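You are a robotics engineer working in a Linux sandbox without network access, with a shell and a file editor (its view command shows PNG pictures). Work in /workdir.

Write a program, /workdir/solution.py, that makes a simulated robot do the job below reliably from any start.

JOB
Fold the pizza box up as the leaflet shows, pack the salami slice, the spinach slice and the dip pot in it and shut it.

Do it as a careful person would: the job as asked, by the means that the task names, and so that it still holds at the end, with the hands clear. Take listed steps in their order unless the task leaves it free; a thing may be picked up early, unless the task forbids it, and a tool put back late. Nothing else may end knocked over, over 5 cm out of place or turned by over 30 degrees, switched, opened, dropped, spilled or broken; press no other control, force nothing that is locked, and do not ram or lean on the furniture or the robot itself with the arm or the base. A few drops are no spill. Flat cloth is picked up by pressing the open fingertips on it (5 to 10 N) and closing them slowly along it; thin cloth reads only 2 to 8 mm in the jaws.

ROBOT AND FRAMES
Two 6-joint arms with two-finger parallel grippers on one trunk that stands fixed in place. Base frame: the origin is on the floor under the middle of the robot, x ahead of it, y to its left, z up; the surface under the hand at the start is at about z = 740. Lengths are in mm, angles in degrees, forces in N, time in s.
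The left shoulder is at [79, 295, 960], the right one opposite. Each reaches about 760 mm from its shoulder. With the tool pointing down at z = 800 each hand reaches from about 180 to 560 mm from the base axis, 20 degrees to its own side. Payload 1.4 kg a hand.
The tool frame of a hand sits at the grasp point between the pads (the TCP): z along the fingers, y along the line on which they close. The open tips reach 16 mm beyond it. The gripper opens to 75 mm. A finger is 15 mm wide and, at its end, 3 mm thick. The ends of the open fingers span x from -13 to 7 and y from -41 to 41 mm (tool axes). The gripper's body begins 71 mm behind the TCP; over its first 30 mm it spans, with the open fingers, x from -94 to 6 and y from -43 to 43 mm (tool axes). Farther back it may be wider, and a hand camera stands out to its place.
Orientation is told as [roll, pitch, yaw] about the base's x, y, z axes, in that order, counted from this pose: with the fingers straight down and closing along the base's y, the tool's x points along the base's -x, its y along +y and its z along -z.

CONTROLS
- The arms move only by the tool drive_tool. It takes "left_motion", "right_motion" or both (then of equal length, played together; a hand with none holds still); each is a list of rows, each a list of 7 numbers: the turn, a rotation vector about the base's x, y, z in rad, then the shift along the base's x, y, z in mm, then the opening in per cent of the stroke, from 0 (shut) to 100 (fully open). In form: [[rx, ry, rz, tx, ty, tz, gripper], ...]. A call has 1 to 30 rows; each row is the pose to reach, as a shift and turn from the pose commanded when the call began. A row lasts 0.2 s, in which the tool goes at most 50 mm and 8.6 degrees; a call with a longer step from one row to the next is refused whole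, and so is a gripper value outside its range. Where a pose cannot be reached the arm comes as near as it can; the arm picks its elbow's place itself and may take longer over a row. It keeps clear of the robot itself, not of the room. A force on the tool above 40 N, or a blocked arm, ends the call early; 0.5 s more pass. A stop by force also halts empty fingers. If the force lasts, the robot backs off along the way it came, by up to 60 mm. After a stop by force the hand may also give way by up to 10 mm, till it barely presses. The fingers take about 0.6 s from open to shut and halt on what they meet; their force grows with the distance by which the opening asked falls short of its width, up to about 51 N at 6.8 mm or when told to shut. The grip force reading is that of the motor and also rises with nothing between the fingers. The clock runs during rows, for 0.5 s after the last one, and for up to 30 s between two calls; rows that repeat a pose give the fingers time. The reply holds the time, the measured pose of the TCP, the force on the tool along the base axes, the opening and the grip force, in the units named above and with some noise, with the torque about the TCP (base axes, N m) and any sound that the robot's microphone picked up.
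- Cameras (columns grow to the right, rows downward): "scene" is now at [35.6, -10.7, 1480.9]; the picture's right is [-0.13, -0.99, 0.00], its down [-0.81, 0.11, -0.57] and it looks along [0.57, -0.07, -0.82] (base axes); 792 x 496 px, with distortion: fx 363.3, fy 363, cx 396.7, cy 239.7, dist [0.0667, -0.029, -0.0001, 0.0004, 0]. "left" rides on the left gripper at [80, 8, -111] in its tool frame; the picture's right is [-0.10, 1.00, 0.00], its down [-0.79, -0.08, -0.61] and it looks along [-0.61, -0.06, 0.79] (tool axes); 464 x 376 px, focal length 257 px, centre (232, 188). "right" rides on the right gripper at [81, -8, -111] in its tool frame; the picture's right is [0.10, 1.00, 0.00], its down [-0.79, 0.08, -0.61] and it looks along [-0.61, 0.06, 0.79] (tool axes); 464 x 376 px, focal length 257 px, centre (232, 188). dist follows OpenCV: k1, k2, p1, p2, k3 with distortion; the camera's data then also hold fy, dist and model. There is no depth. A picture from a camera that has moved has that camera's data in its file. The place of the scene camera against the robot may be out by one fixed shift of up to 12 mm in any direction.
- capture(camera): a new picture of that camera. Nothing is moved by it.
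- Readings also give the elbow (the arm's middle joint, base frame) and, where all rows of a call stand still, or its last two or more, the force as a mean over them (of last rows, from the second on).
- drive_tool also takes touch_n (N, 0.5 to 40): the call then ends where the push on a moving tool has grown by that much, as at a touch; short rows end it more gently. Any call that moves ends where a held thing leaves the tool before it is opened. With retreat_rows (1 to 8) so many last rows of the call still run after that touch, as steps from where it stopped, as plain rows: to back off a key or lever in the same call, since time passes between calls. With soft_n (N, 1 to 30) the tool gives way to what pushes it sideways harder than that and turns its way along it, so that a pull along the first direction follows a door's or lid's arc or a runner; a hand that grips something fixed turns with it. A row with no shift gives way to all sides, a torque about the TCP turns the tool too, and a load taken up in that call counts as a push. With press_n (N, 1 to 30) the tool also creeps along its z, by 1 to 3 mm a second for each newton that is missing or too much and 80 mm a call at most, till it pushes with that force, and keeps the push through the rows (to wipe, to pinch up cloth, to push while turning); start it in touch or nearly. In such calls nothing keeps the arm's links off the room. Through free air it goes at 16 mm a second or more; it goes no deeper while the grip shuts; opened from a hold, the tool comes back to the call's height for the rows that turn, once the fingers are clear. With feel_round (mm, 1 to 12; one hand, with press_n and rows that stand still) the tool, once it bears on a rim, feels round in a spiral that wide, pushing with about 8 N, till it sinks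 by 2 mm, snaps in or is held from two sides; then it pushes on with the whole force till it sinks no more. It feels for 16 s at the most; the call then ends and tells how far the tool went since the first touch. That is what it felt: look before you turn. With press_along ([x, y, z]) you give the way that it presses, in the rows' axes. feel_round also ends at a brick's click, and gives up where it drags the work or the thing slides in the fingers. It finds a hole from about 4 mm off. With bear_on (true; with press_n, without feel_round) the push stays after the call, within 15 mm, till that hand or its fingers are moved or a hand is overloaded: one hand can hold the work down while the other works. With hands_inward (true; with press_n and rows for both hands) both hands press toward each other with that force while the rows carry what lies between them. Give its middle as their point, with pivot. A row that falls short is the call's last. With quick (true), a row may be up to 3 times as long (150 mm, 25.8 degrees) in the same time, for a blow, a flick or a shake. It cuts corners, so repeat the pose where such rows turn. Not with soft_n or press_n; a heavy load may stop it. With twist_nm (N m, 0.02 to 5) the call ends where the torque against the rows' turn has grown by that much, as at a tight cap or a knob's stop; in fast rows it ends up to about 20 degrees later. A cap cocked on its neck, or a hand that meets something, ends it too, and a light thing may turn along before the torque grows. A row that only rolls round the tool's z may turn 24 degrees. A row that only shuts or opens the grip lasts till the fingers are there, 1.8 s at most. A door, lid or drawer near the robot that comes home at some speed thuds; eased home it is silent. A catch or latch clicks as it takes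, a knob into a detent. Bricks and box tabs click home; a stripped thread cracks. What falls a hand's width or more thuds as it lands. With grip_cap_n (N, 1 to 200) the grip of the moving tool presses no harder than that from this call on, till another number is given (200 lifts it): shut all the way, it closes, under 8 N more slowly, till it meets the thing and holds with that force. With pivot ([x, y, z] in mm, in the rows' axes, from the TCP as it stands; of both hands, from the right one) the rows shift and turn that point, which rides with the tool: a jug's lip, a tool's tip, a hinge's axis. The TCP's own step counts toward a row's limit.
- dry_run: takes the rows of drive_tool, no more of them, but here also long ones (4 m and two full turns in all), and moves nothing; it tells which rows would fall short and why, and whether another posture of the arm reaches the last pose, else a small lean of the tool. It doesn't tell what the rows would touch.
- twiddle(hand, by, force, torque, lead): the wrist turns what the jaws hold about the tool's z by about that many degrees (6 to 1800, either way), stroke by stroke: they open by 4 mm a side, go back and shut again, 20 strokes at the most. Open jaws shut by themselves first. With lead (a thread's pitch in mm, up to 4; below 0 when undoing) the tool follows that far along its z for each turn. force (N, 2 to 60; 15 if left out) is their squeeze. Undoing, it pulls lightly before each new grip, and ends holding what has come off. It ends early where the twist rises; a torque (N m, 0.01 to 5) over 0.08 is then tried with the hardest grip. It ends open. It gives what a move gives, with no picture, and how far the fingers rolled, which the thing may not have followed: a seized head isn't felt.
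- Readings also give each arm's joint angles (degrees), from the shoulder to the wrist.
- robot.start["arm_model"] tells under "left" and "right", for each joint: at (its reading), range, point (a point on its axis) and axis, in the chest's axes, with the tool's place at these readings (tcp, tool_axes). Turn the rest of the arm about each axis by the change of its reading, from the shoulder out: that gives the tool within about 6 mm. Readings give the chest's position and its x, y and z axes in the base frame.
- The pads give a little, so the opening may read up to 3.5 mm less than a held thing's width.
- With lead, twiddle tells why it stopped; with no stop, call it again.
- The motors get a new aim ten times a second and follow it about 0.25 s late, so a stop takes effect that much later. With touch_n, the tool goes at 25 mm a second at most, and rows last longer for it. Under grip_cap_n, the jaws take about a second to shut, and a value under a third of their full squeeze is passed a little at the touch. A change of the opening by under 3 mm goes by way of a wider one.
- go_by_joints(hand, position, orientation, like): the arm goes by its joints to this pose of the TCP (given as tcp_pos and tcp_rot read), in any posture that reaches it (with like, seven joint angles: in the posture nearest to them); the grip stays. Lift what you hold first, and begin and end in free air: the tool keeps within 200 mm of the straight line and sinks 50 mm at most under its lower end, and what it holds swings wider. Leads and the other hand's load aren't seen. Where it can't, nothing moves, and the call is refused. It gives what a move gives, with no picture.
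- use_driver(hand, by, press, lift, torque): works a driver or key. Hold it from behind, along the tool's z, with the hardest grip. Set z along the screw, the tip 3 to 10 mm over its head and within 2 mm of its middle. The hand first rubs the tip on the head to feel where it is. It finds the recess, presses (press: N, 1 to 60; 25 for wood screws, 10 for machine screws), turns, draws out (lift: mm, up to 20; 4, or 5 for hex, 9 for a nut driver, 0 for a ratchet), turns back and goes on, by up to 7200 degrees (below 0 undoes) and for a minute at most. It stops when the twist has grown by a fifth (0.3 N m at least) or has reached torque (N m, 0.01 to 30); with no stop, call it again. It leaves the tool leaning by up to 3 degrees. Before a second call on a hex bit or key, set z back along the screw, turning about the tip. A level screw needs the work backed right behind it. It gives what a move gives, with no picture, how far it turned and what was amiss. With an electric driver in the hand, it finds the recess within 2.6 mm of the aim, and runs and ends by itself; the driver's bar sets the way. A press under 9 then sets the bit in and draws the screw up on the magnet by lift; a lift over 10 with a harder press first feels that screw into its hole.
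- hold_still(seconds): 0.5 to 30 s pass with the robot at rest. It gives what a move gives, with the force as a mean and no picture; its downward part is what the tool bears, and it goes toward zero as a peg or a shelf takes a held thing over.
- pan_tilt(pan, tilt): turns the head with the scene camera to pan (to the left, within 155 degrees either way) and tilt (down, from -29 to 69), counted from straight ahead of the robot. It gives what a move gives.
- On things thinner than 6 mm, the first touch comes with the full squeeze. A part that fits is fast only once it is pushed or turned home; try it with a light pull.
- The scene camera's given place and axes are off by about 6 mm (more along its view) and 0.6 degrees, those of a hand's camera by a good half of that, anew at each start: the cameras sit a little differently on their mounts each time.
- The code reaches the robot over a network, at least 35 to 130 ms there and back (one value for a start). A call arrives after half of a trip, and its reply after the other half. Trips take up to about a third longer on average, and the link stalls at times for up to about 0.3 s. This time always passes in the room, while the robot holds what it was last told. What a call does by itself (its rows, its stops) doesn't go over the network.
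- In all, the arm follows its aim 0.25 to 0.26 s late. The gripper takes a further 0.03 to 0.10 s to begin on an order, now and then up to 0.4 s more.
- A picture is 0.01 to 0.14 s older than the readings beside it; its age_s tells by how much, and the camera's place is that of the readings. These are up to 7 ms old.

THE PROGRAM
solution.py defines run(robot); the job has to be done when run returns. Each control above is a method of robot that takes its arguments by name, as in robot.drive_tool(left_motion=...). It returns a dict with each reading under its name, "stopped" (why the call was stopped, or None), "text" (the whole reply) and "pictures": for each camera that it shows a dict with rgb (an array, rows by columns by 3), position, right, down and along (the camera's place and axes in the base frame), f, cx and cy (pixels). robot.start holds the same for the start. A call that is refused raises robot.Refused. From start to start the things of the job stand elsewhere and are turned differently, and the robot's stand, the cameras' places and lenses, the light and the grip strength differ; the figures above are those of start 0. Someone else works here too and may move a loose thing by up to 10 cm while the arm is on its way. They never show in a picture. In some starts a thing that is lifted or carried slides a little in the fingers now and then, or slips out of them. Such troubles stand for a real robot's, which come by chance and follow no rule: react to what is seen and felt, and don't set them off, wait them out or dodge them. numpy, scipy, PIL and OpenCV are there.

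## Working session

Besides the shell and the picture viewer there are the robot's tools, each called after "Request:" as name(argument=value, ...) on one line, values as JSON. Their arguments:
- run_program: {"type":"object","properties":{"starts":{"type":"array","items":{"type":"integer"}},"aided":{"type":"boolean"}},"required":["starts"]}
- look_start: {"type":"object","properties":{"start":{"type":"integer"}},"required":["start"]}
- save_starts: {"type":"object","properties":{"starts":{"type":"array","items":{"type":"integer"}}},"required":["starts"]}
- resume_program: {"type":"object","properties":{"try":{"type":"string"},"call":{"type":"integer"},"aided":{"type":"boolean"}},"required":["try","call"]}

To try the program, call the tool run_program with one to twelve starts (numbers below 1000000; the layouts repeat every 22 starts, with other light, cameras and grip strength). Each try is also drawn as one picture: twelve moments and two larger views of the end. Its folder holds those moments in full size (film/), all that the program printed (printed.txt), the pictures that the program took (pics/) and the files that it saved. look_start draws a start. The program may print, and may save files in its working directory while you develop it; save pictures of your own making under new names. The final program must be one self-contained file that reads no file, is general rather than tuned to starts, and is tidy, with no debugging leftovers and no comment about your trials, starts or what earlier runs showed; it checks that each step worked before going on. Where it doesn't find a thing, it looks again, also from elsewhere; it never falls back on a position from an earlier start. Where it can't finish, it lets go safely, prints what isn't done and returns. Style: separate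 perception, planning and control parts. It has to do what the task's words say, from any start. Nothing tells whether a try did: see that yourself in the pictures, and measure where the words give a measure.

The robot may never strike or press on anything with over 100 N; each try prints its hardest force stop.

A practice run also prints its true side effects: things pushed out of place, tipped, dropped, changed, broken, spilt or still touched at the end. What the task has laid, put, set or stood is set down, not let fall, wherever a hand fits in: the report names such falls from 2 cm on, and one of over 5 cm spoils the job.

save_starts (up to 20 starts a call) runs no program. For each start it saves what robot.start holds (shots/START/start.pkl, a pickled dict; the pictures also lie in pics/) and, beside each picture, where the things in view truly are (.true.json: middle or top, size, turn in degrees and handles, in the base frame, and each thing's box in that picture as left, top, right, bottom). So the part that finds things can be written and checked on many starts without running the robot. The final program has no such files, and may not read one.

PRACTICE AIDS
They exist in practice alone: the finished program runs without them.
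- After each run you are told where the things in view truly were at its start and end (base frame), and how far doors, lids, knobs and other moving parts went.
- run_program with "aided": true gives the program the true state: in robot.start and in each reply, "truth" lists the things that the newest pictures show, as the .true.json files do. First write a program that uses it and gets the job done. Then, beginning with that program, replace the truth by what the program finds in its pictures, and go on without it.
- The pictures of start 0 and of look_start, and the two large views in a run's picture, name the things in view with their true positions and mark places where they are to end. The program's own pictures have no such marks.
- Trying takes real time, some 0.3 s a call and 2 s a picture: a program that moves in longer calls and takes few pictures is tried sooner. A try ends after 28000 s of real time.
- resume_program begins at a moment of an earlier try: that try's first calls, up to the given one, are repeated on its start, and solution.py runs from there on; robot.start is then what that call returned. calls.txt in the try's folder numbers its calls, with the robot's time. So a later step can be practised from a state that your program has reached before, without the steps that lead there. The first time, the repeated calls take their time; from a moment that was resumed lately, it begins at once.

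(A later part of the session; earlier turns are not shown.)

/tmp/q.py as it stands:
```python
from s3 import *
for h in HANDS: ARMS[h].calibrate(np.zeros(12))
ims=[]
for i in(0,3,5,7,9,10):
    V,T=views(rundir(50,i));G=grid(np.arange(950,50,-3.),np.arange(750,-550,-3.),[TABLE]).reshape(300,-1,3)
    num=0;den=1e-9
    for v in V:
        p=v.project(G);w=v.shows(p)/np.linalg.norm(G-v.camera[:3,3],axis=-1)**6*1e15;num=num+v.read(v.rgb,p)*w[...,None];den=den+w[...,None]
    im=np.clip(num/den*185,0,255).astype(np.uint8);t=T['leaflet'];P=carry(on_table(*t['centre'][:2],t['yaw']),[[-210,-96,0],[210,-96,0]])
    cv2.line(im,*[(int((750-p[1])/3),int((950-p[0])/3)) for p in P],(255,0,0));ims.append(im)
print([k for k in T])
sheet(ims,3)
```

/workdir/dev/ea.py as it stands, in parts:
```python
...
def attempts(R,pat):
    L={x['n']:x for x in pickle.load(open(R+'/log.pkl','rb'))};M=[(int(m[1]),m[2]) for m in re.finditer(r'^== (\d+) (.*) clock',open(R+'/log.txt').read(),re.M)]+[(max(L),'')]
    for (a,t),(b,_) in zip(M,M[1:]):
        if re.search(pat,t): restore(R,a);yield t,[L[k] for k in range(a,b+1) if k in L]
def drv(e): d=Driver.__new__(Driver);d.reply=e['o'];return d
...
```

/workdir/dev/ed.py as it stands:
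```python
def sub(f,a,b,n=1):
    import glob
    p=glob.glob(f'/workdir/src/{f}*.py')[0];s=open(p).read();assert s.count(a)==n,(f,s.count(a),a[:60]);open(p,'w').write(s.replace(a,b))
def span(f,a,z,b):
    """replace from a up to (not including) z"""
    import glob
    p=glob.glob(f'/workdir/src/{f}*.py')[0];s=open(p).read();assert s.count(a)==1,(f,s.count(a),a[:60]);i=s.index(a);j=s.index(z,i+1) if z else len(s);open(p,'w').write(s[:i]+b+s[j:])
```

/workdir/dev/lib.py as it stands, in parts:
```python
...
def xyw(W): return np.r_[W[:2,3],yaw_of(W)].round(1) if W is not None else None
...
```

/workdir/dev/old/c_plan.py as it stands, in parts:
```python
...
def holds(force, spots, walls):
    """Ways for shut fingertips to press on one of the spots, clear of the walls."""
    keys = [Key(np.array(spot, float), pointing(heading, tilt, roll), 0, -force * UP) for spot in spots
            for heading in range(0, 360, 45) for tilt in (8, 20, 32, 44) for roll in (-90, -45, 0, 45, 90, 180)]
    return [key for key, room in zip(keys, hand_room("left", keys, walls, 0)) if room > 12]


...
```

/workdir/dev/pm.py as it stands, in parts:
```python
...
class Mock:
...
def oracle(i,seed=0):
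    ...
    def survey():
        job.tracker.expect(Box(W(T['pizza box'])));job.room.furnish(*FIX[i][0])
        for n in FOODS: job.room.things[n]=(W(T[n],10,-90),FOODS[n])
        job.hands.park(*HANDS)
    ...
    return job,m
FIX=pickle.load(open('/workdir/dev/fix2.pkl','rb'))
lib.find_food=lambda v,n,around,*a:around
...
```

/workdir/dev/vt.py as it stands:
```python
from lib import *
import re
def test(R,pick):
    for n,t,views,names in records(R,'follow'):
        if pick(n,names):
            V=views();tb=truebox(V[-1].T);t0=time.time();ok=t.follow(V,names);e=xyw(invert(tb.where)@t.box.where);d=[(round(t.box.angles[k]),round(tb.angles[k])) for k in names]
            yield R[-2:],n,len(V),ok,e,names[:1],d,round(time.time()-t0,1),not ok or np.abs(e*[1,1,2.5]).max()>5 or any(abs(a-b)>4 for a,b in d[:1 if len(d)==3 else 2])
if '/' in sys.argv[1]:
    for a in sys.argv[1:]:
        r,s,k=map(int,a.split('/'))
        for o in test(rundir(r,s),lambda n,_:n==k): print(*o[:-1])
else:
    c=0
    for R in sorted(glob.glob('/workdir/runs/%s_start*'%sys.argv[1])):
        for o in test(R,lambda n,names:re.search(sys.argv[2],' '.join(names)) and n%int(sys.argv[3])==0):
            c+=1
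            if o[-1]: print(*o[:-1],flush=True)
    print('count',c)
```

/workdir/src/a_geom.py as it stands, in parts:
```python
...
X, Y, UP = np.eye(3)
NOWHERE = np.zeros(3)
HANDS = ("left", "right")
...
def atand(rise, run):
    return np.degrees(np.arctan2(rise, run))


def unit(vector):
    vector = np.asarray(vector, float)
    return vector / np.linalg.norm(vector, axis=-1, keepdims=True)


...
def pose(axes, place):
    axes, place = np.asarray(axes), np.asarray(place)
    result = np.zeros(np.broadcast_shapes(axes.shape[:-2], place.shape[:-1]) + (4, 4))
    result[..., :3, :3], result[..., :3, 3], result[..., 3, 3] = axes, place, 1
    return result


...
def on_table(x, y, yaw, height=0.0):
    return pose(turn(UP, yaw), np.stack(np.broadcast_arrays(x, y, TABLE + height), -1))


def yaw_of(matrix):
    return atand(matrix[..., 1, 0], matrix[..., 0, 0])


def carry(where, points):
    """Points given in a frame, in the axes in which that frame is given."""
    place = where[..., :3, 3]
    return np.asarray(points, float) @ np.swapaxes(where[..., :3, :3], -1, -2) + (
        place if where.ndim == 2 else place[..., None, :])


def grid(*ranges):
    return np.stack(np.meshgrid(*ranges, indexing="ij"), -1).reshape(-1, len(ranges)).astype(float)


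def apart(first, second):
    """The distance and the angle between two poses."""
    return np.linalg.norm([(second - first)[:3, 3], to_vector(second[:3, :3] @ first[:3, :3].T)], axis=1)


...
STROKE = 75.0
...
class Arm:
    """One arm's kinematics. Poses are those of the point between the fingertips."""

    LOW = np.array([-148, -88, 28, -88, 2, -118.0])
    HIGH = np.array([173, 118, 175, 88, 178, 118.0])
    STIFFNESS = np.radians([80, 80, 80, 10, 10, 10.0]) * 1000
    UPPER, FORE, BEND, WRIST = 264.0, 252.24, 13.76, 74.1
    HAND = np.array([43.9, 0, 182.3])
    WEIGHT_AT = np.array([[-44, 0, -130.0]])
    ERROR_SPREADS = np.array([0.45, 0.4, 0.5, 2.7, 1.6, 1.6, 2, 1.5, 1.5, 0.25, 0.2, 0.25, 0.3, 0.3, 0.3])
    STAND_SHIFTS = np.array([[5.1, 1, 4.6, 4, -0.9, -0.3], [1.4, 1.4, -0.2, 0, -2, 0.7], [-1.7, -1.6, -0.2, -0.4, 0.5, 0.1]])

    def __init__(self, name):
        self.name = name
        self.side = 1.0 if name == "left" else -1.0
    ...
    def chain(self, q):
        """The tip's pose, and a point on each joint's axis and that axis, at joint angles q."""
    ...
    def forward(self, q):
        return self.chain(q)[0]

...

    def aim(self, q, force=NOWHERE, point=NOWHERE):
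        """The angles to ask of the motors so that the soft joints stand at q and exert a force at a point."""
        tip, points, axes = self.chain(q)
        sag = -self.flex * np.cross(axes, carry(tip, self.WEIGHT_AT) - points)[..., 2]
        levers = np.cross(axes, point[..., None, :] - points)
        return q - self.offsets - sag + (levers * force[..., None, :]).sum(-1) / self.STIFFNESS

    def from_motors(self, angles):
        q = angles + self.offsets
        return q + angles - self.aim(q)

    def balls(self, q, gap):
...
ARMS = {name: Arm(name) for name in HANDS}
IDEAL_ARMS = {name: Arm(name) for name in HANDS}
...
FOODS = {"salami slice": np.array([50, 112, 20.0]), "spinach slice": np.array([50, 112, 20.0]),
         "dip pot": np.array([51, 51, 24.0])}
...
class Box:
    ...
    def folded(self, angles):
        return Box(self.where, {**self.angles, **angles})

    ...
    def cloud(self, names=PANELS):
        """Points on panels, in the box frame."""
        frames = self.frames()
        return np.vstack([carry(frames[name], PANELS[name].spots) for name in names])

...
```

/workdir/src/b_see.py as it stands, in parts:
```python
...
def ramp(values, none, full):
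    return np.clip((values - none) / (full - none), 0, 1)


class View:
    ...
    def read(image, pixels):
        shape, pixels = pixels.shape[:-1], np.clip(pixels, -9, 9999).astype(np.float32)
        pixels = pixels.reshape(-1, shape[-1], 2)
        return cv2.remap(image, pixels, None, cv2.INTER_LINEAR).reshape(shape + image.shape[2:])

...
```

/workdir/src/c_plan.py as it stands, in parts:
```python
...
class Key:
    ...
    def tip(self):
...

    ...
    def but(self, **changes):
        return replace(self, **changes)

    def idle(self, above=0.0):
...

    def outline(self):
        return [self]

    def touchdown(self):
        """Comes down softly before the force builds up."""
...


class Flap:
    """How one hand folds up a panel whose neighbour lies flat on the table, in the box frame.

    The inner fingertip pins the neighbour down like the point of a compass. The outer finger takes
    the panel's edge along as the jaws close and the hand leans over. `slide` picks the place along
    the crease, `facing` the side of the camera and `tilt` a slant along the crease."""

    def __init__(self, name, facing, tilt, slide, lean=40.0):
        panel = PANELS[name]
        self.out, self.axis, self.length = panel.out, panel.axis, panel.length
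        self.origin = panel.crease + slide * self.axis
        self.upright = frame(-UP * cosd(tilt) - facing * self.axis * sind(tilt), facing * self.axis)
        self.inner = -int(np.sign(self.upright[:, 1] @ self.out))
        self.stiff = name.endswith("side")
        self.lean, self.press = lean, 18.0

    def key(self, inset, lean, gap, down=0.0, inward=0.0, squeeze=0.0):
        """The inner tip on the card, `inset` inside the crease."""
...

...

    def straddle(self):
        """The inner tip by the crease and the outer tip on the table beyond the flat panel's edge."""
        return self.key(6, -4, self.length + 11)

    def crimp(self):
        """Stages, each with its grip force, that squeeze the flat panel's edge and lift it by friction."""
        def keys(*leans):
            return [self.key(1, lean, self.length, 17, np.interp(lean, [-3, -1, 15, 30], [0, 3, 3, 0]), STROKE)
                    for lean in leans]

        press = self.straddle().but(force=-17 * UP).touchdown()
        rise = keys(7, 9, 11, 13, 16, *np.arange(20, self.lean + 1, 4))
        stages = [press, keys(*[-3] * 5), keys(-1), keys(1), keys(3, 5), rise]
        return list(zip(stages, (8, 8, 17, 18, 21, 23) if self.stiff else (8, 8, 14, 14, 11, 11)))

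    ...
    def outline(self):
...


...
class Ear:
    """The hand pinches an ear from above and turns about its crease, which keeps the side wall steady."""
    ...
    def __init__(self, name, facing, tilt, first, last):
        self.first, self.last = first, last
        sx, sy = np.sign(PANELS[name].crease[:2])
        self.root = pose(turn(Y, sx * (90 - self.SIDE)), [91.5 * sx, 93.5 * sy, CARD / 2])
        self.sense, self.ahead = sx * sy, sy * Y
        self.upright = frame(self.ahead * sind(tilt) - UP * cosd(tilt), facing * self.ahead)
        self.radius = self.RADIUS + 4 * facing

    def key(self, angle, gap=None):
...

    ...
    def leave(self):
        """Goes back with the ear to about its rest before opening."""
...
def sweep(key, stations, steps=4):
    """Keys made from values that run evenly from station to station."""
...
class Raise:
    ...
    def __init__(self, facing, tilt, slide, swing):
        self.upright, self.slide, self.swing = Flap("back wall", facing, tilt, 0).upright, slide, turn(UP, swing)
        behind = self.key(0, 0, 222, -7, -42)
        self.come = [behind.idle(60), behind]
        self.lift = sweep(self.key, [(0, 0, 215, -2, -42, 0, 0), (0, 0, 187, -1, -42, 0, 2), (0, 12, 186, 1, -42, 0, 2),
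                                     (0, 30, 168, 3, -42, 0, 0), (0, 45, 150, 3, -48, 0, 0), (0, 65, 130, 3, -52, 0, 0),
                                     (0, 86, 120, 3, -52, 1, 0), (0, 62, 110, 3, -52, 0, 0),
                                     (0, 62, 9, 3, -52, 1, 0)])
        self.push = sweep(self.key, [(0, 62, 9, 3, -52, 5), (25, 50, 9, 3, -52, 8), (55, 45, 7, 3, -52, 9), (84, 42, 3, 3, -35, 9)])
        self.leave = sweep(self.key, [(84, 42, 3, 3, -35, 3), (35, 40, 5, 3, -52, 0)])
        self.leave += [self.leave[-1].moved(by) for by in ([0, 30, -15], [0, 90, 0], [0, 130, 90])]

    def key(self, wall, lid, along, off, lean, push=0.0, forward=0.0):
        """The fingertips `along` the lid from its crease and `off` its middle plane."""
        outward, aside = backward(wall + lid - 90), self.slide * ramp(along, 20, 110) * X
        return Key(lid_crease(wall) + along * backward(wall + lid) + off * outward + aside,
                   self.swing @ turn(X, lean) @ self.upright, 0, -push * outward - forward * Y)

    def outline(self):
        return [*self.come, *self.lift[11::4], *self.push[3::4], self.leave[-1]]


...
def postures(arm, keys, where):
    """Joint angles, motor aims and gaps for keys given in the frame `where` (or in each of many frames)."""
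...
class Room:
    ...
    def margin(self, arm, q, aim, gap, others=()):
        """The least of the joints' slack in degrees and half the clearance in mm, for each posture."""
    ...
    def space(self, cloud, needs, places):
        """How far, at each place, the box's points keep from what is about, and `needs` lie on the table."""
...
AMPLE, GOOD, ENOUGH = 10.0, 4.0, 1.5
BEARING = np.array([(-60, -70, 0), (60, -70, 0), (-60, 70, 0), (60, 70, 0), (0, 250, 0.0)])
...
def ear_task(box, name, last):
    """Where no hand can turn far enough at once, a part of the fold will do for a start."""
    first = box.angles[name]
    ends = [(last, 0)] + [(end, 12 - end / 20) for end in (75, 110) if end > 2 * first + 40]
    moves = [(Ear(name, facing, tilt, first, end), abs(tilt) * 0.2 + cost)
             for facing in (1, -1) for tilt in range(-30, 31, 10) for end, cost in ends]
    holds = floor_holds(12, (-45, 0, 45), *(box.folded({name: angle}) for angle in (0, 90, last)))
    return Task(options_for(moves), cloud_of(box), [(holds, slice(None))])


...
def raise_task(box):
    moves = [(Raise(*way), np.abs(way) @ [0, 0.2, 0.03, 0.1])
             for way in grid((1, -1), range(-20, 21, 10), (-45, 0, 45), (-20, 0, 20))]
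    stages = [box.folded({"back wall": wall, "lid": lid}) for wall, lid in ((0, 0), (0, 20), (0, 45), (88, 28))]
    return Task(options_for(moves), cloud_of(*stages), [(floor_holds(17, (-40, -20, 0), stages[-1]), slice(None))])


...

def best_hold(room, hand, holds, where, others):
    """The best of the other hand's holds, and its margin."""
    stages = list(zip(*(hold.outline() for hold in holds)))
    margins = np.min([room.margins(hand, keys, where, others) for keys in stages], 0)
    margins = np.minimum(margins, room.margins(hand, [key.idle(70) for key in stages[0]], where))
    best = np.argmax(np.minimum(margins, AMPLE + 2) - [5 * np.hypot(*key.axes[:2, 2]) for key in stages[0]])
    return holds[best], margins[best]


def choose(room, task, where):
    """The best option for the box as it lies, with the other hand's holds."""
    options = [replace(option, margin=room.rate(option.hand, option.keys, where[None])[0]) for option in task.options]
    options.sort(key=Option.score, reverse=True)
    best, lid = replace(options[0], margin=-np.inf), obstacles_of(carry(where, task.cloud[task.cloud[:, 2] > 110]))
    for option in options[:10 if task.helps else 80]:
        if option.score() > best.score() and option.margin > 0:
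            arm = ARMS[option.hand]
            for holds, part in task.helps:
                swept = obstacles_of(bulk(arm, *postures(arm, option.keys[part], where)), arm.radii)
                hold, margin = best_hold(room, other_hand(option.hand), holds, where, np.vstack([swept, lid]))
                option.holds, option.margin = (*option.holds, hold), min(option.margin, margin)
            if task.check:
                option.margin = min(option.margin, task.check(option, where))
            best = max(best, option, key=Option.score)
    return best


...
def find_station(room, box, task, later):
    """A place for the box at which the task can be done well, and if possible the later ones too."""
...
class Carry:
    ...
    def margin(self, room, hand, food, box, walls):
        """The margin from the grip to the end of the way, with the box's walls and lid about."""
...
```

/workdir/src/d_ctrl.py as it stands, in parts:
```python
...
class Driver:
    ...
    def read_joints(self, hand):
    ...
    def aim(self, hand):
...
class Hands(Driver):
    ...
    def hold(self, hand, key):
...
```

```bash
cd /workdir/dev; cat /tmp/vt.txt; cat > /tmp/e1.py <<'EOF'
import sys;sys.path.insert(0,'/workdir/dev')
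from ed import *
# ears
sub('c',"self.radius = self.RADIUS + 4 * facing\n","self.radius = self.RADIUS + 4 * facing + 0.45 * max(0, tilt + 6 * facing - 4)\n")
sub('c','''    moves = [(Ear(name, facing, tilt, first, end), abs(tilt) * 0.2 + cost)
             for facing in (1, -1) for tilt in range(-30, 31, 10) for end, cost in ends]''',
'''    moves = [(Ear(name, facing, tilt, first, end), abs(tilt) * 0.2 + max(0, tilt + 6 * facing - 4) * 0.15 + cost)
             for facing in (1, -1) for tilt in range(-30, 26 - 5 * facing, 10) for end, cost in ends]''')
# crimp
span('c','    def straddle(self):','        return list(zip(stages','''    def straddle(self, variant=0):
        """The inner tip by the crease and the outer tip on the table beyond the flat panel's edge."""
        return self.key(self.INSETS[variant % 3], -4 - self.DIPS[variant % 4], self.length + 9)

    def crimp(self, variant):
        """Stages, each with its grip force, that squeeze the flat panel's edge and lift it by friction.
        The variants cover the errors that are left in the hand's place and lean."""
        def keys(*leans):
            return [self.key(self.INSETS[variant % 3] - 2, lean, self.length, 17, np.interp(lean, [-3, -1, 15, 30], [0, 3, 3, 0]), STROKE)
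                    for lean in leans]

        press, dip = self.straddle(variant).but(force=-17 * UP).touchdown(), self.DIPS[variant % 4]
        rise = keys(7, 9, 11, 13, 16, *np.arange(20, self.lean + 1, 4))
        stages = [press, keys(*[-3 - dip] * 5), keys(-1 - dip), keys(1 - dip), keys(3 - dip, 5 - dip / 2), rise]
''')
sub('c','''the crease, `facing` the side of the camera and `tilt` a slant along the crease."""

''','''the crease, `facing` the side of the camera and `tilt` a slant along the crease."""

    INSETS, DIPS = (2.5, 1, 4.5), (1, 2.5, 0, 4)

''')
EOF
python3 /tmp/e1.py; cat fd.py; cat bl.py; ./py fd.py | head -30
```

```text
"""fd.py RUN START FOOD FROM TO : true food pose in the box frame per call"""
from lib import *
r,s,f,a,b=sys.argv[1:];L=pickle.load(open(rundir(int(r),s)+'/log.pkl','rb'));name=[n for n in FOODS if n.startswith(f)][0];last=None
for e in L:
    if int(a)<=e['n']<=int(b):
        T=e['T'];B=on_table(*T['pizza box']['centre'][:2],T['pizza box']['yaw']);t=T[name];d=Driver.__new__(Driver);d.reply=e['o']
        o=(carry(invert(B),t['centre']).round().tolist(),round(t['yaw']-yaw_of(B)),t.get('tilt'),T['pizza box']['centre'][:2])
        if o!=last: print(e['n'],*o,[round(d.gap(h)) for h in HANDS])
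        last=o
from ea import *
out=[]
for R in sorted(glob.glob('/workdir/runs/08[89]_start*')):
    L=pickle.load(open(R+'/log.pkl','rb'));B={(int(m[1]),m[2]):m[3] for m in re.finditer(r'^(\d+) .*\((left|right) hand\): the arm was blocked(.{6})',open(R+'/log.txt').read(),re.M)}
    for e in L:
        for h in HANDS:
            F=np.array(e['o'].get(h+'_wrist_force',[0,0,0]))
            if np.linalg.norm(F)>8 or (e['n'],h) in B:
                A=IDEAL_ARMS[h];q=drv(e).read_joints(h);tip=A.forward(q);a=A.aim(q,-F,tip[:3,3])
                out.append((apart(A.forward(a),tip)[0],np.abs(a-q).max(),B.get((e['n'],h)),R[-2:],e['n'],h[0],F.round(),q.round()))
for o in out:
    if o[2] and o[3]!='50': print('%.0f %.1f'%o[:2],*o[2:])
seen=set()
for o in sorted(out,key=lambda o:-o[0]):
    if not o[2] and (o[3],o[4]//30) not in seen and len(seen)<6: seen.add((o[3],o[4]//30));print('ok %.0f %.1f'%o[:2],*o[3:])Traceback (most recent call last):
  File "/workdir/dev/fd.py", line 3, in <module>
    r,s,f,a,b=sys.argv[1:];L=pickle.load(open(rundir(int(r),s)+'/log.pkl','rb'));name=[n for n in FOODS if n.startswith(f)][0];last=None
    ^^^^^^^^^
ValueError: not enough values to unpack (expected 5, got 0)
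```

```bash
cd /workdir/dev; python3 - <<'EOF'
import sys;sys.path.insert(0,'/workdir/dev')
from ed import *
sub('c',"self.key(self.INSETS[variant % 3] - 2, lean, self.length, 17,","self.key(1, lean, self.length, 17,")
EOF
cat tap.py | head -60; cat job.py; head -20 ea.py
```

```text
# ---------------- dev only ----------------
import pickle
class Tap:
    def __init__(s,r):
        s.r=r;s.start=r.start;s.Refused=r.Refused;s.n=0;s.T={};s.log=[];s.f=open('log.txt','w');s.prev={};s.o={};s.aided='truth' in r.start;s.note(r.start,'start',{})
        global TAP;TAP=s
    def say(s,*a): s.f.write(' '.join(map(str,a))+'\n');s.f.flush()
    def box(s):
        t=s.T['pizza box'];return on_table(*t['centre'][:2],t['yaw'])
    def angle(s,n): return s.T.get(n,{'now':15})['now']
    def note(s,o,name,k):
        for t in o.get('truth') or []: s.T[t['name'].replace('pizza box ','')]=t
        if 'left_tcp_pos' in o: s.o=o
        s.log.append(dict(n=s.n,o={k:v for k,v in s.o.items() if k not in('pictures','truth')},T=dict(s.T)))
        out=[s.n]
        for h in HANDS:
            if h+'_motion' in k:
                out+=[h[0],'g%.0f/%.0f'%(o[h+'_finger_gap'],o[h+'_gripper_force'])]
                if 'pizza box' in s.T:
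                    B=invert(s.box());d=Driver.__new__(Driver);d.reply=o
                    out+=['F%d,%d,%d'%tuple((B[:3,:3]@o[h+'_wrist_force']).round()),'@%d,%d,%d'%tuple((B@d.tip(h))[:3,3].round())]
        for n,t in s.T.items():
            v='%.0f'%t['now'] if 'now' in t else '%d,%d,%d'%(*t['centre'][:2],t['yaw'])+('/%d'%t['tilt'] if t.get('tilt') else '') if n=='pizza box' else None
            if v in('-0','1','-1'): v='0'
            if v and s.prev.get(n,'0')!=v: out.append(''.join(w[0] for w in n.split())+'='+v)
            s.prev[n]=v
        ex=[l for l in o.get('text','').split('\n') if l and not l.startswith(('left_','right_','clock','chest','head','left joints','right joints','stops so far'))]
        if name in('drive_tool','hold_still'): out+=ex
        if len(out)>1: s.say(*out)
    def __getattr__(s,name):
        def call(**k):
            o=getattr(s.r,name)(**k);s.n+=1;s.note(o,name,k);return o
        return call
def run(robot):
    t=Tap(robot)
    try: main(t)
    except Trouble as e: t.say('TROUBLE',e)
    finally: pickle.dump(t.log,open('log.pkl','wb'))
import base64,zlib,time,traceback,builtins
def xyw(W): return '%.0f,%.0f,%.1f'%(*W[:2,3],yaw_of(W)) if W is not None else None
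def short(n): return ''.join(w[0] for w in n.split())
def hook(owner,name,after=None,before=None):
    f=owner[name] if isinstance(owner,dict) else getattr(owner,name)
    def g(*a,**k):
        t0=time.process_time()
        if before: before(*a)
        r=f(*a,**k)
        if after: after(r,time.process_time()-t0,*a)
        return r
    owner.__setitem__(name,g) if isinstance(owner,dict) else setattr(owner,name,g)
class Halt(Exception): pass
def main(t):
    G=globals();G['print']=lambda *a:(t.say('PRINT',*a),builtins.print(*a) if not str(a[0]).startswith('Trying') else 0)
    job=Job(t);h=job.hands;G['JOB']=job
    if STATE:
        S=pickle.loads(zlib.decompress(base64.b64decode(STATE)));t.n=S['n'];t.T={**S['T'],**t.T}
        job.tracker.__dict__.update(S['tracker']);job.tracker.calibrate_arms();job.room.__dict__.update(S['room']);job.packed=S['packed']
        if 'table_edge' in S['room'] and job.room.corner is None: job.room.furnish(on_table(628,-425,-45),job.room.leaflet,job.room.things['board'][0])
        job.steps=job.steps[len(job.steps)-S['left']:];h.told,h.opening,h.trim=S['drv'];h.reply=t.o=S['o'];job.survey=lambda:0
    def save():
        pickle.dump(dict(n=t.n,T=t.T,tracker=job.tracker.__dict__,room=job.room.__dict__,packed=job.packed,left=len(job.steps),drv=(h.told,h.opening,h.trim),
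                         o={k:v for k,v in h.reply.items() if k not in('pictures','truth')}),open('state_%d.pkl'%t.n,'wb'))
    persist=job.persist
    def per(n,attempt):
        def att():
            save();title=job.steps[0].title if job.steps else 'pack%d'%len(job.packed);t.say('==',t.n,title,'clock %.0f'%h.reply['clock'])
            if STOP and STOP in title or t.n>MAXN: raise Halt()
            try: return attempt()
            except Trouble as e: t.say('TROUBLE',e);raise
        return persist(n,att)
    job.persist=per
    Q=[]
    def state(tag,names=()):
        o=[tag,t.n,*Q];Q.clear();b=job.box
        if t.aided and 'pizza box' in t.T: o+=['err',xyw(invert(t.box())@b.where)]+['%s %.0f(%.0f)'%(short(n),b.angles[n],t.T[n]['now']) for n in PANELS if n in t.T and (n in names or abs(b.angles[n]-t.T[n]['now'])>6)]
        else: o+=[xyw(b.where)]+['%s %.0f'%(short(n),b.angles[n]) for n in names]
        t.say(*o)
    hook(G,'fit_outline',lambda r,dt,v,*a:Q.append('%s%d/%d~%d'%(v.hand[0],r[3],r[2],r[0]@r[0])))
    hook(h,'measure',lambda r,dt,*a:state('M',a));hook(Tracker,'refine',lambda r,dt,*a:state('R'))
    def fix(r,dt,*a):
        state('S');T=t.T;o=['FIX',*map(xyw,r)]
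        if 'leaflet' in T and r[1] is not None: o+=['err',xyw(invert(on_table(*T['leaflet']['centre'][:2],T['leaflet']['yaw'])@shift([0,-96,0]))@r[1])]
        b=T.get('dark wooden board')
        if b and r[2] is not None: o+=[xyw(invert(on_table(*b['centre'][:2],b['yaw']))@r[2])]
        t.say(*o)
    hook(G,'find_fixtures',fix)
    def food(r,dt,V,n,*a):
        T=t.T.get(n);t.say('F',t.n,n[:3],len(V),xyw(r),*(['err',xyw(invert(on_table(*T['centre'][:2],T['yaw']-90))@r)] if T and r is not None else []))
    hook(G,'find_food',food)
    hook(job,'arrange',lambda r,dt,*a:r and t.say('A',r.hand,'%.1f'%r.margin,'cost %.1f'%r.cost,'%.0fs'%dt))
    hook(G,'find_station',lambda r,dt,*a:t.say('ST %.1f'%r[0],xyw(r[1])))
    hook(G,'plan_slide',lambda r,dt,*a:t.say('SL',r[0],r[1].point,len(r[2]),xyw(r[2][-1]) if len(r[2]) else ''))
    REC=dict(views=[],calls=[])
    def newview(r,dt,v,p,hand,m,g): v.index=len(REC['views']);REC['views'].append(({k:x for k,x in p.items() if k!='rgb'},hand,m,g,dict(t.T)))
    hook(View,'__init__',newview)
    def rec(kind): return lambda tr,V,a:REC['calls'].append((kind,t.n,copy.deepcopy(tr.__dict__),[v.index for v in (V if kind=='follow' else [V])],a))
    hook(Tracker,'follow',before=rec('follow'));hook(Tracker,'refine',before=rec('refine'))
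    hook(G,'find_food',before=lambda V,n,around,span,*a:REC['calls'].append(('food',t.n,copy.deepcopy(job.tracker.__dict__),[v.index for v in V],(n,around,span))))
    if 'extra' in G: extra(t,job)
    try: job.run()
    except Halt: pass
    except Exception: t.say(traceback.format_exc())
    save()
    pickle.dump(REC,open('rec.pkl','wb'))
from lib import *
import re
out=[]
def attempts(R,pat):
    L={x['n']:x for x in pickle.load(open(R+'/log.pkl','rb'))};M=[(int(m[1]),m[2]) for m in re.finditer(r'^== (\d+) (.*) clock',open(R+'/log.txt').read(),re.M)]+[(max(L),'')]
    for (a,t),(b,_) in zip(M,M[1:]):
        if re.search(pat,t): restore(R,a);yield t,[L[k] for k in range(a,b+1) if k in L]
def drv(e): d=Driver.__new__(Driver);d.reply=e['o'];return d
if __name__=='__main__':
  for R in sorted(glob.glob('/workdir/runs/%s_start*'%sys.argv[1])):
    for t,E in attempts(R,'ear'):
        n=t[9:];A=[e['T'][n]['now'] if n in e['T'] else 0 for e in E];k=int(np.argmax(np.diff(A)))
        if max(np.diff(A))<20: continue
        e0,e1=E[k],E[k+2];h=max(HANDS,key=lambda h:apart(drv(e0).tip(h),drv(e1).tip(h))[1]);o=[]
        for e in(e0,e1):
            b=truebox(e['T']);F=b.where@b.frames()[n];P=PANELS[n];up=np.sign(P.crease[0])*X
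            T=invert(F)@drv(e).tip(h);o+=[(T[:3,3]-P.crease)@P.out,T[:3,3]@up-91.5,atand(T[:3,2]@P.out,-T[:3,2]@up)]
        hold=(invert(b.where)@drv(e1).tip(other_hand(h)))[:2,3]*np.sign(P.crease[:2])
        out.append((int(np.sign(T[:3,0]@P.out)),round(o[2]),'%s %s %s r%.0f h%.0f > r%.0f h%.0f t%.0f | %.0f>%.0f rest %.0f boxrot %.0f hold %s'%(R[-2:],''.join(w[0] for w in n.split()),h[0],*o[:2],*o[3:],A[k],max(A),A[-1],abs(e1['T']['pizza box']['yaw']-e0['T']['pizza box']['yaw']),(hold/47).round().astype(int))))
  for o in sorted(out): print(*o)
```

```bash
cd /workdir/dev; cat > /tmp/ld.py <<'EOF'
from ea import *
import collections
D=collections.defaultdict(list)
for R in sorted(glob.glob('/workdir/runs/089_start*')):
    B={(int(m[1]),m[2]) for m in re.finditer(r'^(\d+) .*\((left|right) hand\): the arm was blocked',open(R+'/log.txt').read(),re.M)}
    for t,E in attempts(R,'.'):
        best=(0,0);bl=False
        for e in E:
            for h in HANDS:
                F=np.array(e['o'].get(h+'_wrist_force',[0,0,0]));bl|=(e['n'],h) in B
                if np.linalg.norm(F)>8:
                    A=IDEAL_ARMS[h];q=drv(e).read_joints(h);tip=A.forward(q);a=A.aim(q,-F,tip[:3,3]);best=max(best,(apart(A.forward(a),tip)[0],np.abs(a-q).max()))
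        D[t.split()[-1]+t.split()[0]].append((round(best[0]),round(best[1]),bl))
for k,v in D.items(): print(k,len(v),np.percentile([x[0] for x in v],[25,50,75,90,100]),'blocked',[x[:2] for x in v if x[2]])
EOF
cp /tmp/ld.py ld.py; ./py ld.py; grep -h "blocked" ../runs/089_start27/log.txt | head -3 | cut -c1-400
```

```text
sidefold 167 [ 57.  67.  77.  83. 101.] blocked []
wallfold 24 [110.75 119.   127.   134.   164.  ] blocked [(125, 11), (113, 10), (111, 8), (109, 8), (109, 9), (103, 8), (115, 10), (121, 11), (118, 10), (110, 8), (130, 13)]
earfold 84 [ 50.25  75.5   96.   112.4  146.  ] blocked [(0, 0), (146, 14), (0, 0), (75, 12), (0, 0), (0, 0), (120, 10), (109, 10)]
wallroll 10 [ 74.75  81.    92.5  101.1  111.  ] blocked []
flapfold 30 [52.25 63.5  69.75 78.9  93.  ] blocked []
wingfold 87 [ 77.5  87.   98.  105.  137. ] blocked []
lidraise 22 [101.  109.5 121.5 125.9 130. ] blocked []
pack0pack0 14 [ 0.   0.   0.  79.9 93. ] blocked []
pack1pack1 17 [  0.    0.   79.   92.8 105. ] blocked []
pack2pack2 12 [  0.    26.5   67.75  89.5  103.  ] blocked []
pack3pack3 23 [ 0.   0.   0.  59.4 83. ] blocked []
383 r g0/46 F1,0,0 @53,-47,7 iw=102 stopped in row 19 (right hand): the arm was blocked (hand on something outside); the commanded pose is now the measured one
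PRINT Trying to fold the right back ear: a move ended early: stopped in row 19 (right hand): the arm was blocked (hand on something outside); the commanded pose is now the measured one.
403 l g2/60 F-1,0,0 @58,78,32 r g0/46 F3,-1,0 @3,-46,8 pb=432,185,66 rbe=113 wt=77 stopped in row 17 (right hand): the arm was blocked; the commanded pose is now the measured one
```

```bash
cd /workdir/dev; cat > /tmp/e2.py <<'EOF'
import sys;sys.path.insert(0,'/workdir/dev')
from ed import *
span('a','    def aim(self, q, force','    def from_motors','''    def aim(self, q, force=NOWHERE, point=NOWHERE):
        """The angles to ask of the motors so that the soft joints stand at q and exert a force at a point.
        The force is cut back where the aim would lead the hand so far that the robot takes itself for blocked."""
        tip, points, axes = self.chain(q)
        sag = -self.flex * np.cross(axes, carry(tip, self.WEIGHT_AT) - points)[..., 2]
        levers = np.cross(axes, point[..., None, :] - points)
        give = (levers * force[..., None, :]).sum(-1) / self.STIFFNESS
        lead = np.linalg.norm((np.radians(give)[..., None] * levers).sum(-2), axis=-1, keepdims=True)
        return q - self.offsets - sag + give * self.LEAD / np.maximum(lead, self.LEAD)

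''')
sub('a','''    STIFFNESS = np.radians([80, 80, 80, 10, 10, 10.0]) * 1000
''','''    STIFFNESS, LEAD = np.radians([80, 80, 80, 10, 10, 10.0]) * 1000, 125.0
''')
span('c','def best_hold(','def choose(','''def best_hold(room, hand, holds, where, others):
    """The best of the other hand's holds, and its margin. Upright fingers and a short lead hold most firmly."""
    arm, stages = ARMS[hand], list(zip(*(hold.outline() for hold in holds)))
    margins = np.min([room.margins(hand, keys, where, others) for keys in stages], 0)
    margins = np.minimum(margins, room.margins(hand, [key.idle(70) for key in stages[0]], where))
    q, aim, _ = postures(arm, stages[0], where)
    leads = np.linalg.norm((arm.forward(aim) - arm.forward(q))[:, :3, 3], axis=1)
    best = np.argmax(np.minimum(margins, AMPLE + 2) - 3 * ramp(leads, 90, 125) - [5 * np.hypot(*key.axes[:2, 2]) for key in stages[0]])
    return holds[best], margins[best]


''')
EOF
python3 /tmp/e2.py; cat /tmp/vt.txt; ps aux | grep vt.py | head -2; ./lf 89 44 939 1010 | cut -c1-220
```

```text
33 669 2 True [-1.6  0.6  0.3] ('right lid wing',) [(24, 30)] 3.6
agent    13889  0.0  0.0   4320  2668 ?        S    12:17   0:00 grep vt.py
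== 939 raise the lid clock 2131
A left 4.1 cost 5.4 0s
R 943 r71/95~0 err -0,1,0.0
R 946 l94/96~0 err -0,1,0.1
947 l g0/39 F0,0,2 @45,369,8 r g0/39 F0,0,16 @-1,0,4 wt=77
950 l g0/39 F-1,5,5 @31,205,94 r g0/40 F2,-2,18 @-1,2,4 pb=385,-32,12 l=59
951 l g0/40 F1,0,4 @-11,160,12 r g0/40 F0,-2,18 @-1,2,4 bw=8 l=54
952 l g0/39 F0,3,0 @-10,96,64 r g0/39 F0,-6,18 @-1,4,5 bw=88 rbe=90 l=35 lbe=90
953 l g0/40 F1,-1,-1 @-17,227,31 r g0/40 F0,-2,19 @-1,2,4 rbe=85 l=26 lbe=88 left hand out of reach, approached as far as the arm can: row 15 (row 15: the arm would meet 
PRINT Trying to raise the lid: a move ended early: out of reach.
954 l g0/39 F-1,-1,-2 @-17,227,31 r g0/39 F-1,-2,19 @-1,2,4 left hand out of reach, approached as far as the arm can: row 2 (row 2: the arm would meet the robot's body; s
955 l g0/39 F0,-1,-1 @-17,227,31 r g0/39 F1,-3,20 @-1,2,4 left hand out of reach, approached as far as the arm can: row 2 (row 2: the arm would meet the robot's body; sho
956 r g0/40 F-1,0,-1 @1,-59,67 bw=33
957 l g0/39 F1,-1,0 @-3,342,331 lf=60
959 r g74/0 F0,-1,0 @-36,173,203 bw=31 l=25
962 l g75/0 F1,-1,0 @-4,272,112 pb=389,-43,14 bw=29 l=28
964 l g75/0 F1,0,-1 @7,353,332 l=26
968 l g75/0 F1,0,1 @-63,239,113 pb=391,-46,20 bw=26 l=23 llw=99
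970 l g75/0 F-1,-1,-2 @49,352,332 pb=391,-46,21 llw=98
M 975 r125/214~0 l0/10~0 r125/214~0 l0/10~0 r173/217~4 l0/11~0 r114/285~7 r125/214~5 l0/11~0 r93/283~7 l0/7~0 r249/268~4 l53/105~0 l0/6~0 r248/269~5 l51/106~0 r141/194~4 
== 975 raise the lid clock 2301
ST 5.7 370,80,20.0
SL right [-92.25866059 -40.          31.4904057 ] 9 370,80,20.0
R 978 r76/109~1 err -0,2,-0.5 l 63(23)
984 r g24/0 F-1,-1,0 @-92,-37,99 pb=371,76,20
M 988 r180/218~1 r196/215~0 err -1,1,-0.1 l 62(23) llw 107(98)
A left 4.3 cost 4.0 16s
R 990 r80/90~0 err -0,1,-0.3 l 62(23) llw 107(98)
R 993 l1/61~0 err -0,1,-0.3 l 62(23) llw 107(98)
PRINT Trying to raise the lid: the box is not where it was.
998 lbe=87
M 1001 r155/215~0 l270/323~2 err -1,1,-0.2 bw 25(26) l 25(23)
== 1001 raise the lid clock 2389
A left 4.5 cost 4.0 0s
R 1004 r84/89~0 err -1,2,-0.1
R 1007 l0/6~0 err -1,2,-0.1
```

```bash
cd /workdir/dev; cat > /tmp/e3.py <<'EOF'
import sys;sys.path.insert(0,'/workdir/dev')
from ed import *
sub('c','''(0, 86, 120, 3, -52, 1, 0), (0, 62, 110, 3, -52, 0, 0),
                                     (0, 62, 9, 3, -52, 1, 0)])''','''(0, 86, 120, 3, -52, 1, 0), (0, 80, 70, 3, -52, 1, 0), (0, 64, 45, 3, -52, 1, 0),
                                     (0, 62, 9, 3, -52, 1, 0)])''')
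span('c','        self.leave = sweep(self.key, [(84, 42','    def key(self, wall, lid, along','''        self.leave = sweep(self.key, [(84, 42, 3, 3, -35, 3), (35, 40, 5, 3, -52, 0), (0, 35, 35, 3, -52, 0),
                                      (0, 10, 120, 3, -46, 0), (0, 6, 210, 0, -42, 0)]) + self.come[:1]

''')
sub('c','''        return [*self.come, *self.lift[11::4], *self.push[3::4], self.leave[-1]]''','''        return [*self.come, *self.lift[3::4], *self.push[3::4], self.leave[7], self.leave[11]]''')
sub('c','''grid((1, -1), range(-20, 21, 10), (-45, 0, 45), (-20, 0, 20))]''','''grid((1, -1), range(-20, 21, 10), (-62, -30, 0, 30, 62), (-34, -17, 0, 17, 34))]''')
EOF
python3 /tmp/e3.py; cat q.py; cat /tmp/vt.txt
```

```text
from pm import *
def scan(room,task,tag,n=6):
    places = on_table(*grid(np.arange(210, 700, 20), np.arange(-300, 400, 20), np.arange(0, 360, 10)).T)
    sp=np.concatenate([room.space(task.cloud[::4],task.needs,p) for p in np.array_split(places,20)]);ok=sp>6;P=places[ok]
    r=np.max([room.rate(o.hand,o.keys,P) for o in task.options],0);print(tag,ok.sum(),(r>4).sum(),end=': ')
    for _ in range(n):
        k=r.argmax();print(xyw(P[k]).astype(int),'%.0f/%.0f s%.0f'%(r[k],choose(room,task,P[k]).margin,sp[ok][k]),end=' | ');o=invert(P[k])@P;r[np.hypot(o[:,0,3],o[:,1,3])+2*abs(yaw_of(o))<60]=-99
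    print(flush=True)
if __name__=='__main__':
  for i in map(int,sys.argv[1:]):
    job,m=oracle(i);job.survey();box=job.box;room=job.room
    for s in job.steps[:-1]: box=box.folded(s.leaves)
    task=raise_task(box);task.needs=np.vstack([BEARING[:4],[(0,140,0)]]);scan(room,task,'full')
    for o in task.options: o.keys=o.keys[4:-1]
    task.cloud=cloud_of(*[box.folded({"back wall": wall, "lid": lid}) for wall, lid in ((0, 45), (88, 28))]);scan(room,task,'wall')
    scan(room,shut_task(box.folded({'back wall':35,'lid':40})),'shut')
33 669 2 True [-1.6  0.6  0.3] ('right lid wing',) [(24, 30)] 3.6
```

```bash
cd /workdir/dev; cat > rs.py <<'EOF'
from pm import *
for i in map(int,sys.argv[1:]):
    job,m=oracle(i);job.survey();box=job.box
    for s in job.steps[:-1]: box=box.folded(s.leaves)
    b0=box.where
    box=replace(box,where=on_table(400,60,25)) if job.room.space(box.cloud(),BEARING,on_table(400,60,25))>0 else box
    task=raise_task(box);t0=time.time();mm,g=find_station(job.room,box,task,[])
    if g is None: print(i,'none');continue
    o=choose(job.room,task,g);u=o.move.upright
    dense=job.room.margins(o.hand,[*o.move.lift,*o.move.push,*o.move.leave],g).min()
    print(i,xyw(b0).astype(int),round(mm,1),'dense %.1f'%dense,xyw(g),o.hand[0],'f%d t%d'%(np.sign(u[0,0]),atand(-u[0,2]*np.sign(u[0,0]),-u[2,2])),o.move.slide,round(yaw_of(pose(o.move.swing,NOWHERE))),job.room.margins(o.hand,o.keys,g).round().astype(int),'%.0fs'%(time.time()-t0),flush=True)
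EOF
(./py rs.py $(seq 0 21) > /tmp/rs.txt 2>&1 &) ; cat > fl.py <<'EOF'
from pm import *
for i in range(22):
    job,m=oracle(i);job.survey();r=job.room;o=[]
    for n in FOODS:
        W=r.things[n][0];a=min(ARMS.values(),key=lambda a:np.linalg.norm((W[:3,3]-a.base)[:2]));d=(W[:3,3]-a.base)[:2]
        o.append('%s %s%.0f/%.0f'%(n[:3],a.name[0],np.linalg.norm(d),np.degrees(np.arccos(abs(unit(d)@W[:2,1])))))
    print(i,'box',xyw(job.box.where).astype(int),'board',xyw(r.things['board'][0]).astype(int),'leaf',xyw(r.leaflet).astype(int),'corner',xyw(r.corner).astype(int),'%.0f'%r.depth,*o)
EOF
./py fl.py
```

```text
0 box [328 199  45] board [647 -31 -52] leaf [487 305 -44] corner [ 552 -358  -46] 618 sal r564/72 spi r652/80 dip l717/20
1 box [401 229  56] board [ 649  -69 -116] leaf [520 363 -46] corner [ 596 -390  -44] 690 sal r584/38 spi r641/38 dip r705/56
2 box [393 113  47] board [ 645 -143 -116] leaf [545 267 -39] corner [ 635 -422  -44] 645 sal r552/42 spi r613/43 dip r683/61
3 box [352 240  75] board [629  48  -9] leaf [475 395 -35] corner [ 600 -314  -44] 649 sal l615/9 spi l632/12 dip r627/23
4 box [282 148  56] board [ 567  -91 -116] leaf [413 320 -41] corner [ 565 -357  -44] 587 sal r615/50 spi r552/38 dip r494/44
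5 box [345 177  41] board [585 -63  30] leaf [452 460 -33] corner [ 636 -285  -44] 639 sal r598/17 spi r583/2 dip l566/70
6 box [380 190  80] board [621 -53 -25] leaf [455 397 -39] corner [ 631 -353  -44] 628 sal r550/36 spi r611/48 dip l662/13
7 box [326 204  47] board [ 571  -84 -118] leaf [481 383 -49] corner [ 556 -359  -46] 671 sal r512/35 spi r564/37 dip r627/56
8 box [391 165  40] board [610 -61 -49] leaf [445 403 -43] corner [ 554 -358  -46] 660 sal r686/72 spi r599/76 dip r517/60
9 box [342 168  25] board [ 589 -161 -113] leaf [532 320 -39] corner [ 623 -362  -46] 629 sal r628/61 spi r554/50 dip r484/57
10 box [363 156  55] board [569 -89 -52] leaf [442 376 -54] corner [ 597 -389  -44] 669 sal r468/69 spi r554/77 dip r638/67
11 box [355 139  27] board [615 -98 -51] leaf [503 323 -49] corner [ 564 -354  -44] 657 sal r675/70 spi r590/73 dip r510/56
12 box [349 164  65] board [644 -68 -44] leaf [458 367 -41] corner [ 623 -360  -46] 601 sal r714/67 spi r631/70 dip r553/53
13 box [392 114  71] board [658 -80 -14] leaf [539 360 -30] corner [ 632 -353  -44] 689 sal l690/16 spi r647/35 dip r609/15
14 box [397  80  58] board [677 -17  -6] leaf [550 392 -46] corner [ 629 -354  -44] 682 sal r652/19 spi r692/32 dip l672/25
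15 box [322 103  24] board [ 506 -269 -121] leaf [538 207 -86] corner [ 131 -441  -91] 613 sal r530/64 spi r454/53 dip r381/59
16 box [396  28  29] board [ 550 -278  -97] leaf [726  35 -92] corner [ 241 -439  -91] 682 sal r413/83 spi r501/79 dip r589/87
17 box [423 220  47] board [645 -28 -27] leaf [488 387 -41] corner [ 565 -355  -44] 686 sal l679/2 spi r652/54 dip r589/35
18 box [308  70  48] board [ 594 -214   35] leaf [420 310 -44] corner [ 635 -429  -44] 576 sal r594/37 spi r548/23 dip r510/28
19 box [356  25  39] board [ 619 -142  -17] leaf [495 320 -46] corner [ 628 -422  -44] 642 sal r643/36 spi r590/35 dip r554/14
20 box [429 125  64] board [ 649 -105  -28] leaf [565 268 -54] corner [ 632 -420  -44] 676 sal r694/45 spi r629/46 dip r576/26
21 box [349 197  59] board [ 610  -49 -126] leaf [505 420 -46] corner [ 623 -292  -46] 608 sal l571/90 spi r618/29 dip r672/48
```

```bash
cd /workdir; grep -n "^def \|^class \|    def " src/b_see.py; sed -n '/^def ground/,$p' src/b_see.py | head -5; cat /tmp/rs.txt
```

```text
7:def ramp(values, none, full):
11:class View:
14:    def __init__(self, picture, hand, motors, gaps):
28:    def project(self, points, where=np.eye(4)):
33:    def rays(self, pixels, where=np.eye(4)):
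38:    def land(self, pixels, height):
44:    def read(image, pixels):
49:    def shows(self, pixels):
52:    def hide(self, points):
60:    def hide_balls(self, middles, radii):
64:    def hide_hand(self, tip, gap):
72:def find_fingertips(views, expected):
90:class Outline:
93:    def __init__(self, view, box, reach):
110:    def points(self, box):
114:    def match(self, view, box, span):
134:def search_shape(probes, around, spans, step, doubt=0.3):
148:def search_place(views, box, span, swing):
158:def likeness(views, boxes, moving=PANELS):
176:def crispness(views, boxes):
182:def search_angles(views, box, names, step=2.5, by_edges=False):
194:def search_box(views, box, unknown):
205:def fit_outline(view, guess, model, count):
214:        def misses(trial):
229:class Tracker:
236:    def __init__(self):
243:    def box(self):
246:    def box_at(self, state):
249:    def camera_at(self, state, view):
255:    def calibrate_arms(self):
259:    def find_mount(self, views):
264:        def fingertips(by):
272:    def prepare(self, view):
283:    def expect(self, box):
287:    def lock(self, angles):
293:    def loosen(self, by, unknown=()):
298:    def update(self, view, guess):
302:        def model(values):
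316:    def refine(self, view, by):
321:    def follow(self, views, unknown):
323:        def fit(guess):
344:    def find(self, views):
351:def rectangle(size, height, step):
362:def find_fixtures(views, box):
368:    def locate(image, rim, inward, around, spans, doubt):
390:def food_images(view, name):
408:def silhouette(view, solid, where, reach):
419:def find_food(views, name, around, span, support):
425:    def fit(start, reach, spans, step):
0 [328 199  45] 6.0 dense 8.4 [510. 100.  40.] l f-1 t10 62.0 34 [15 10  9 15 15 15 15 15 16 12  9 14 17 16  8 12] 26s
```

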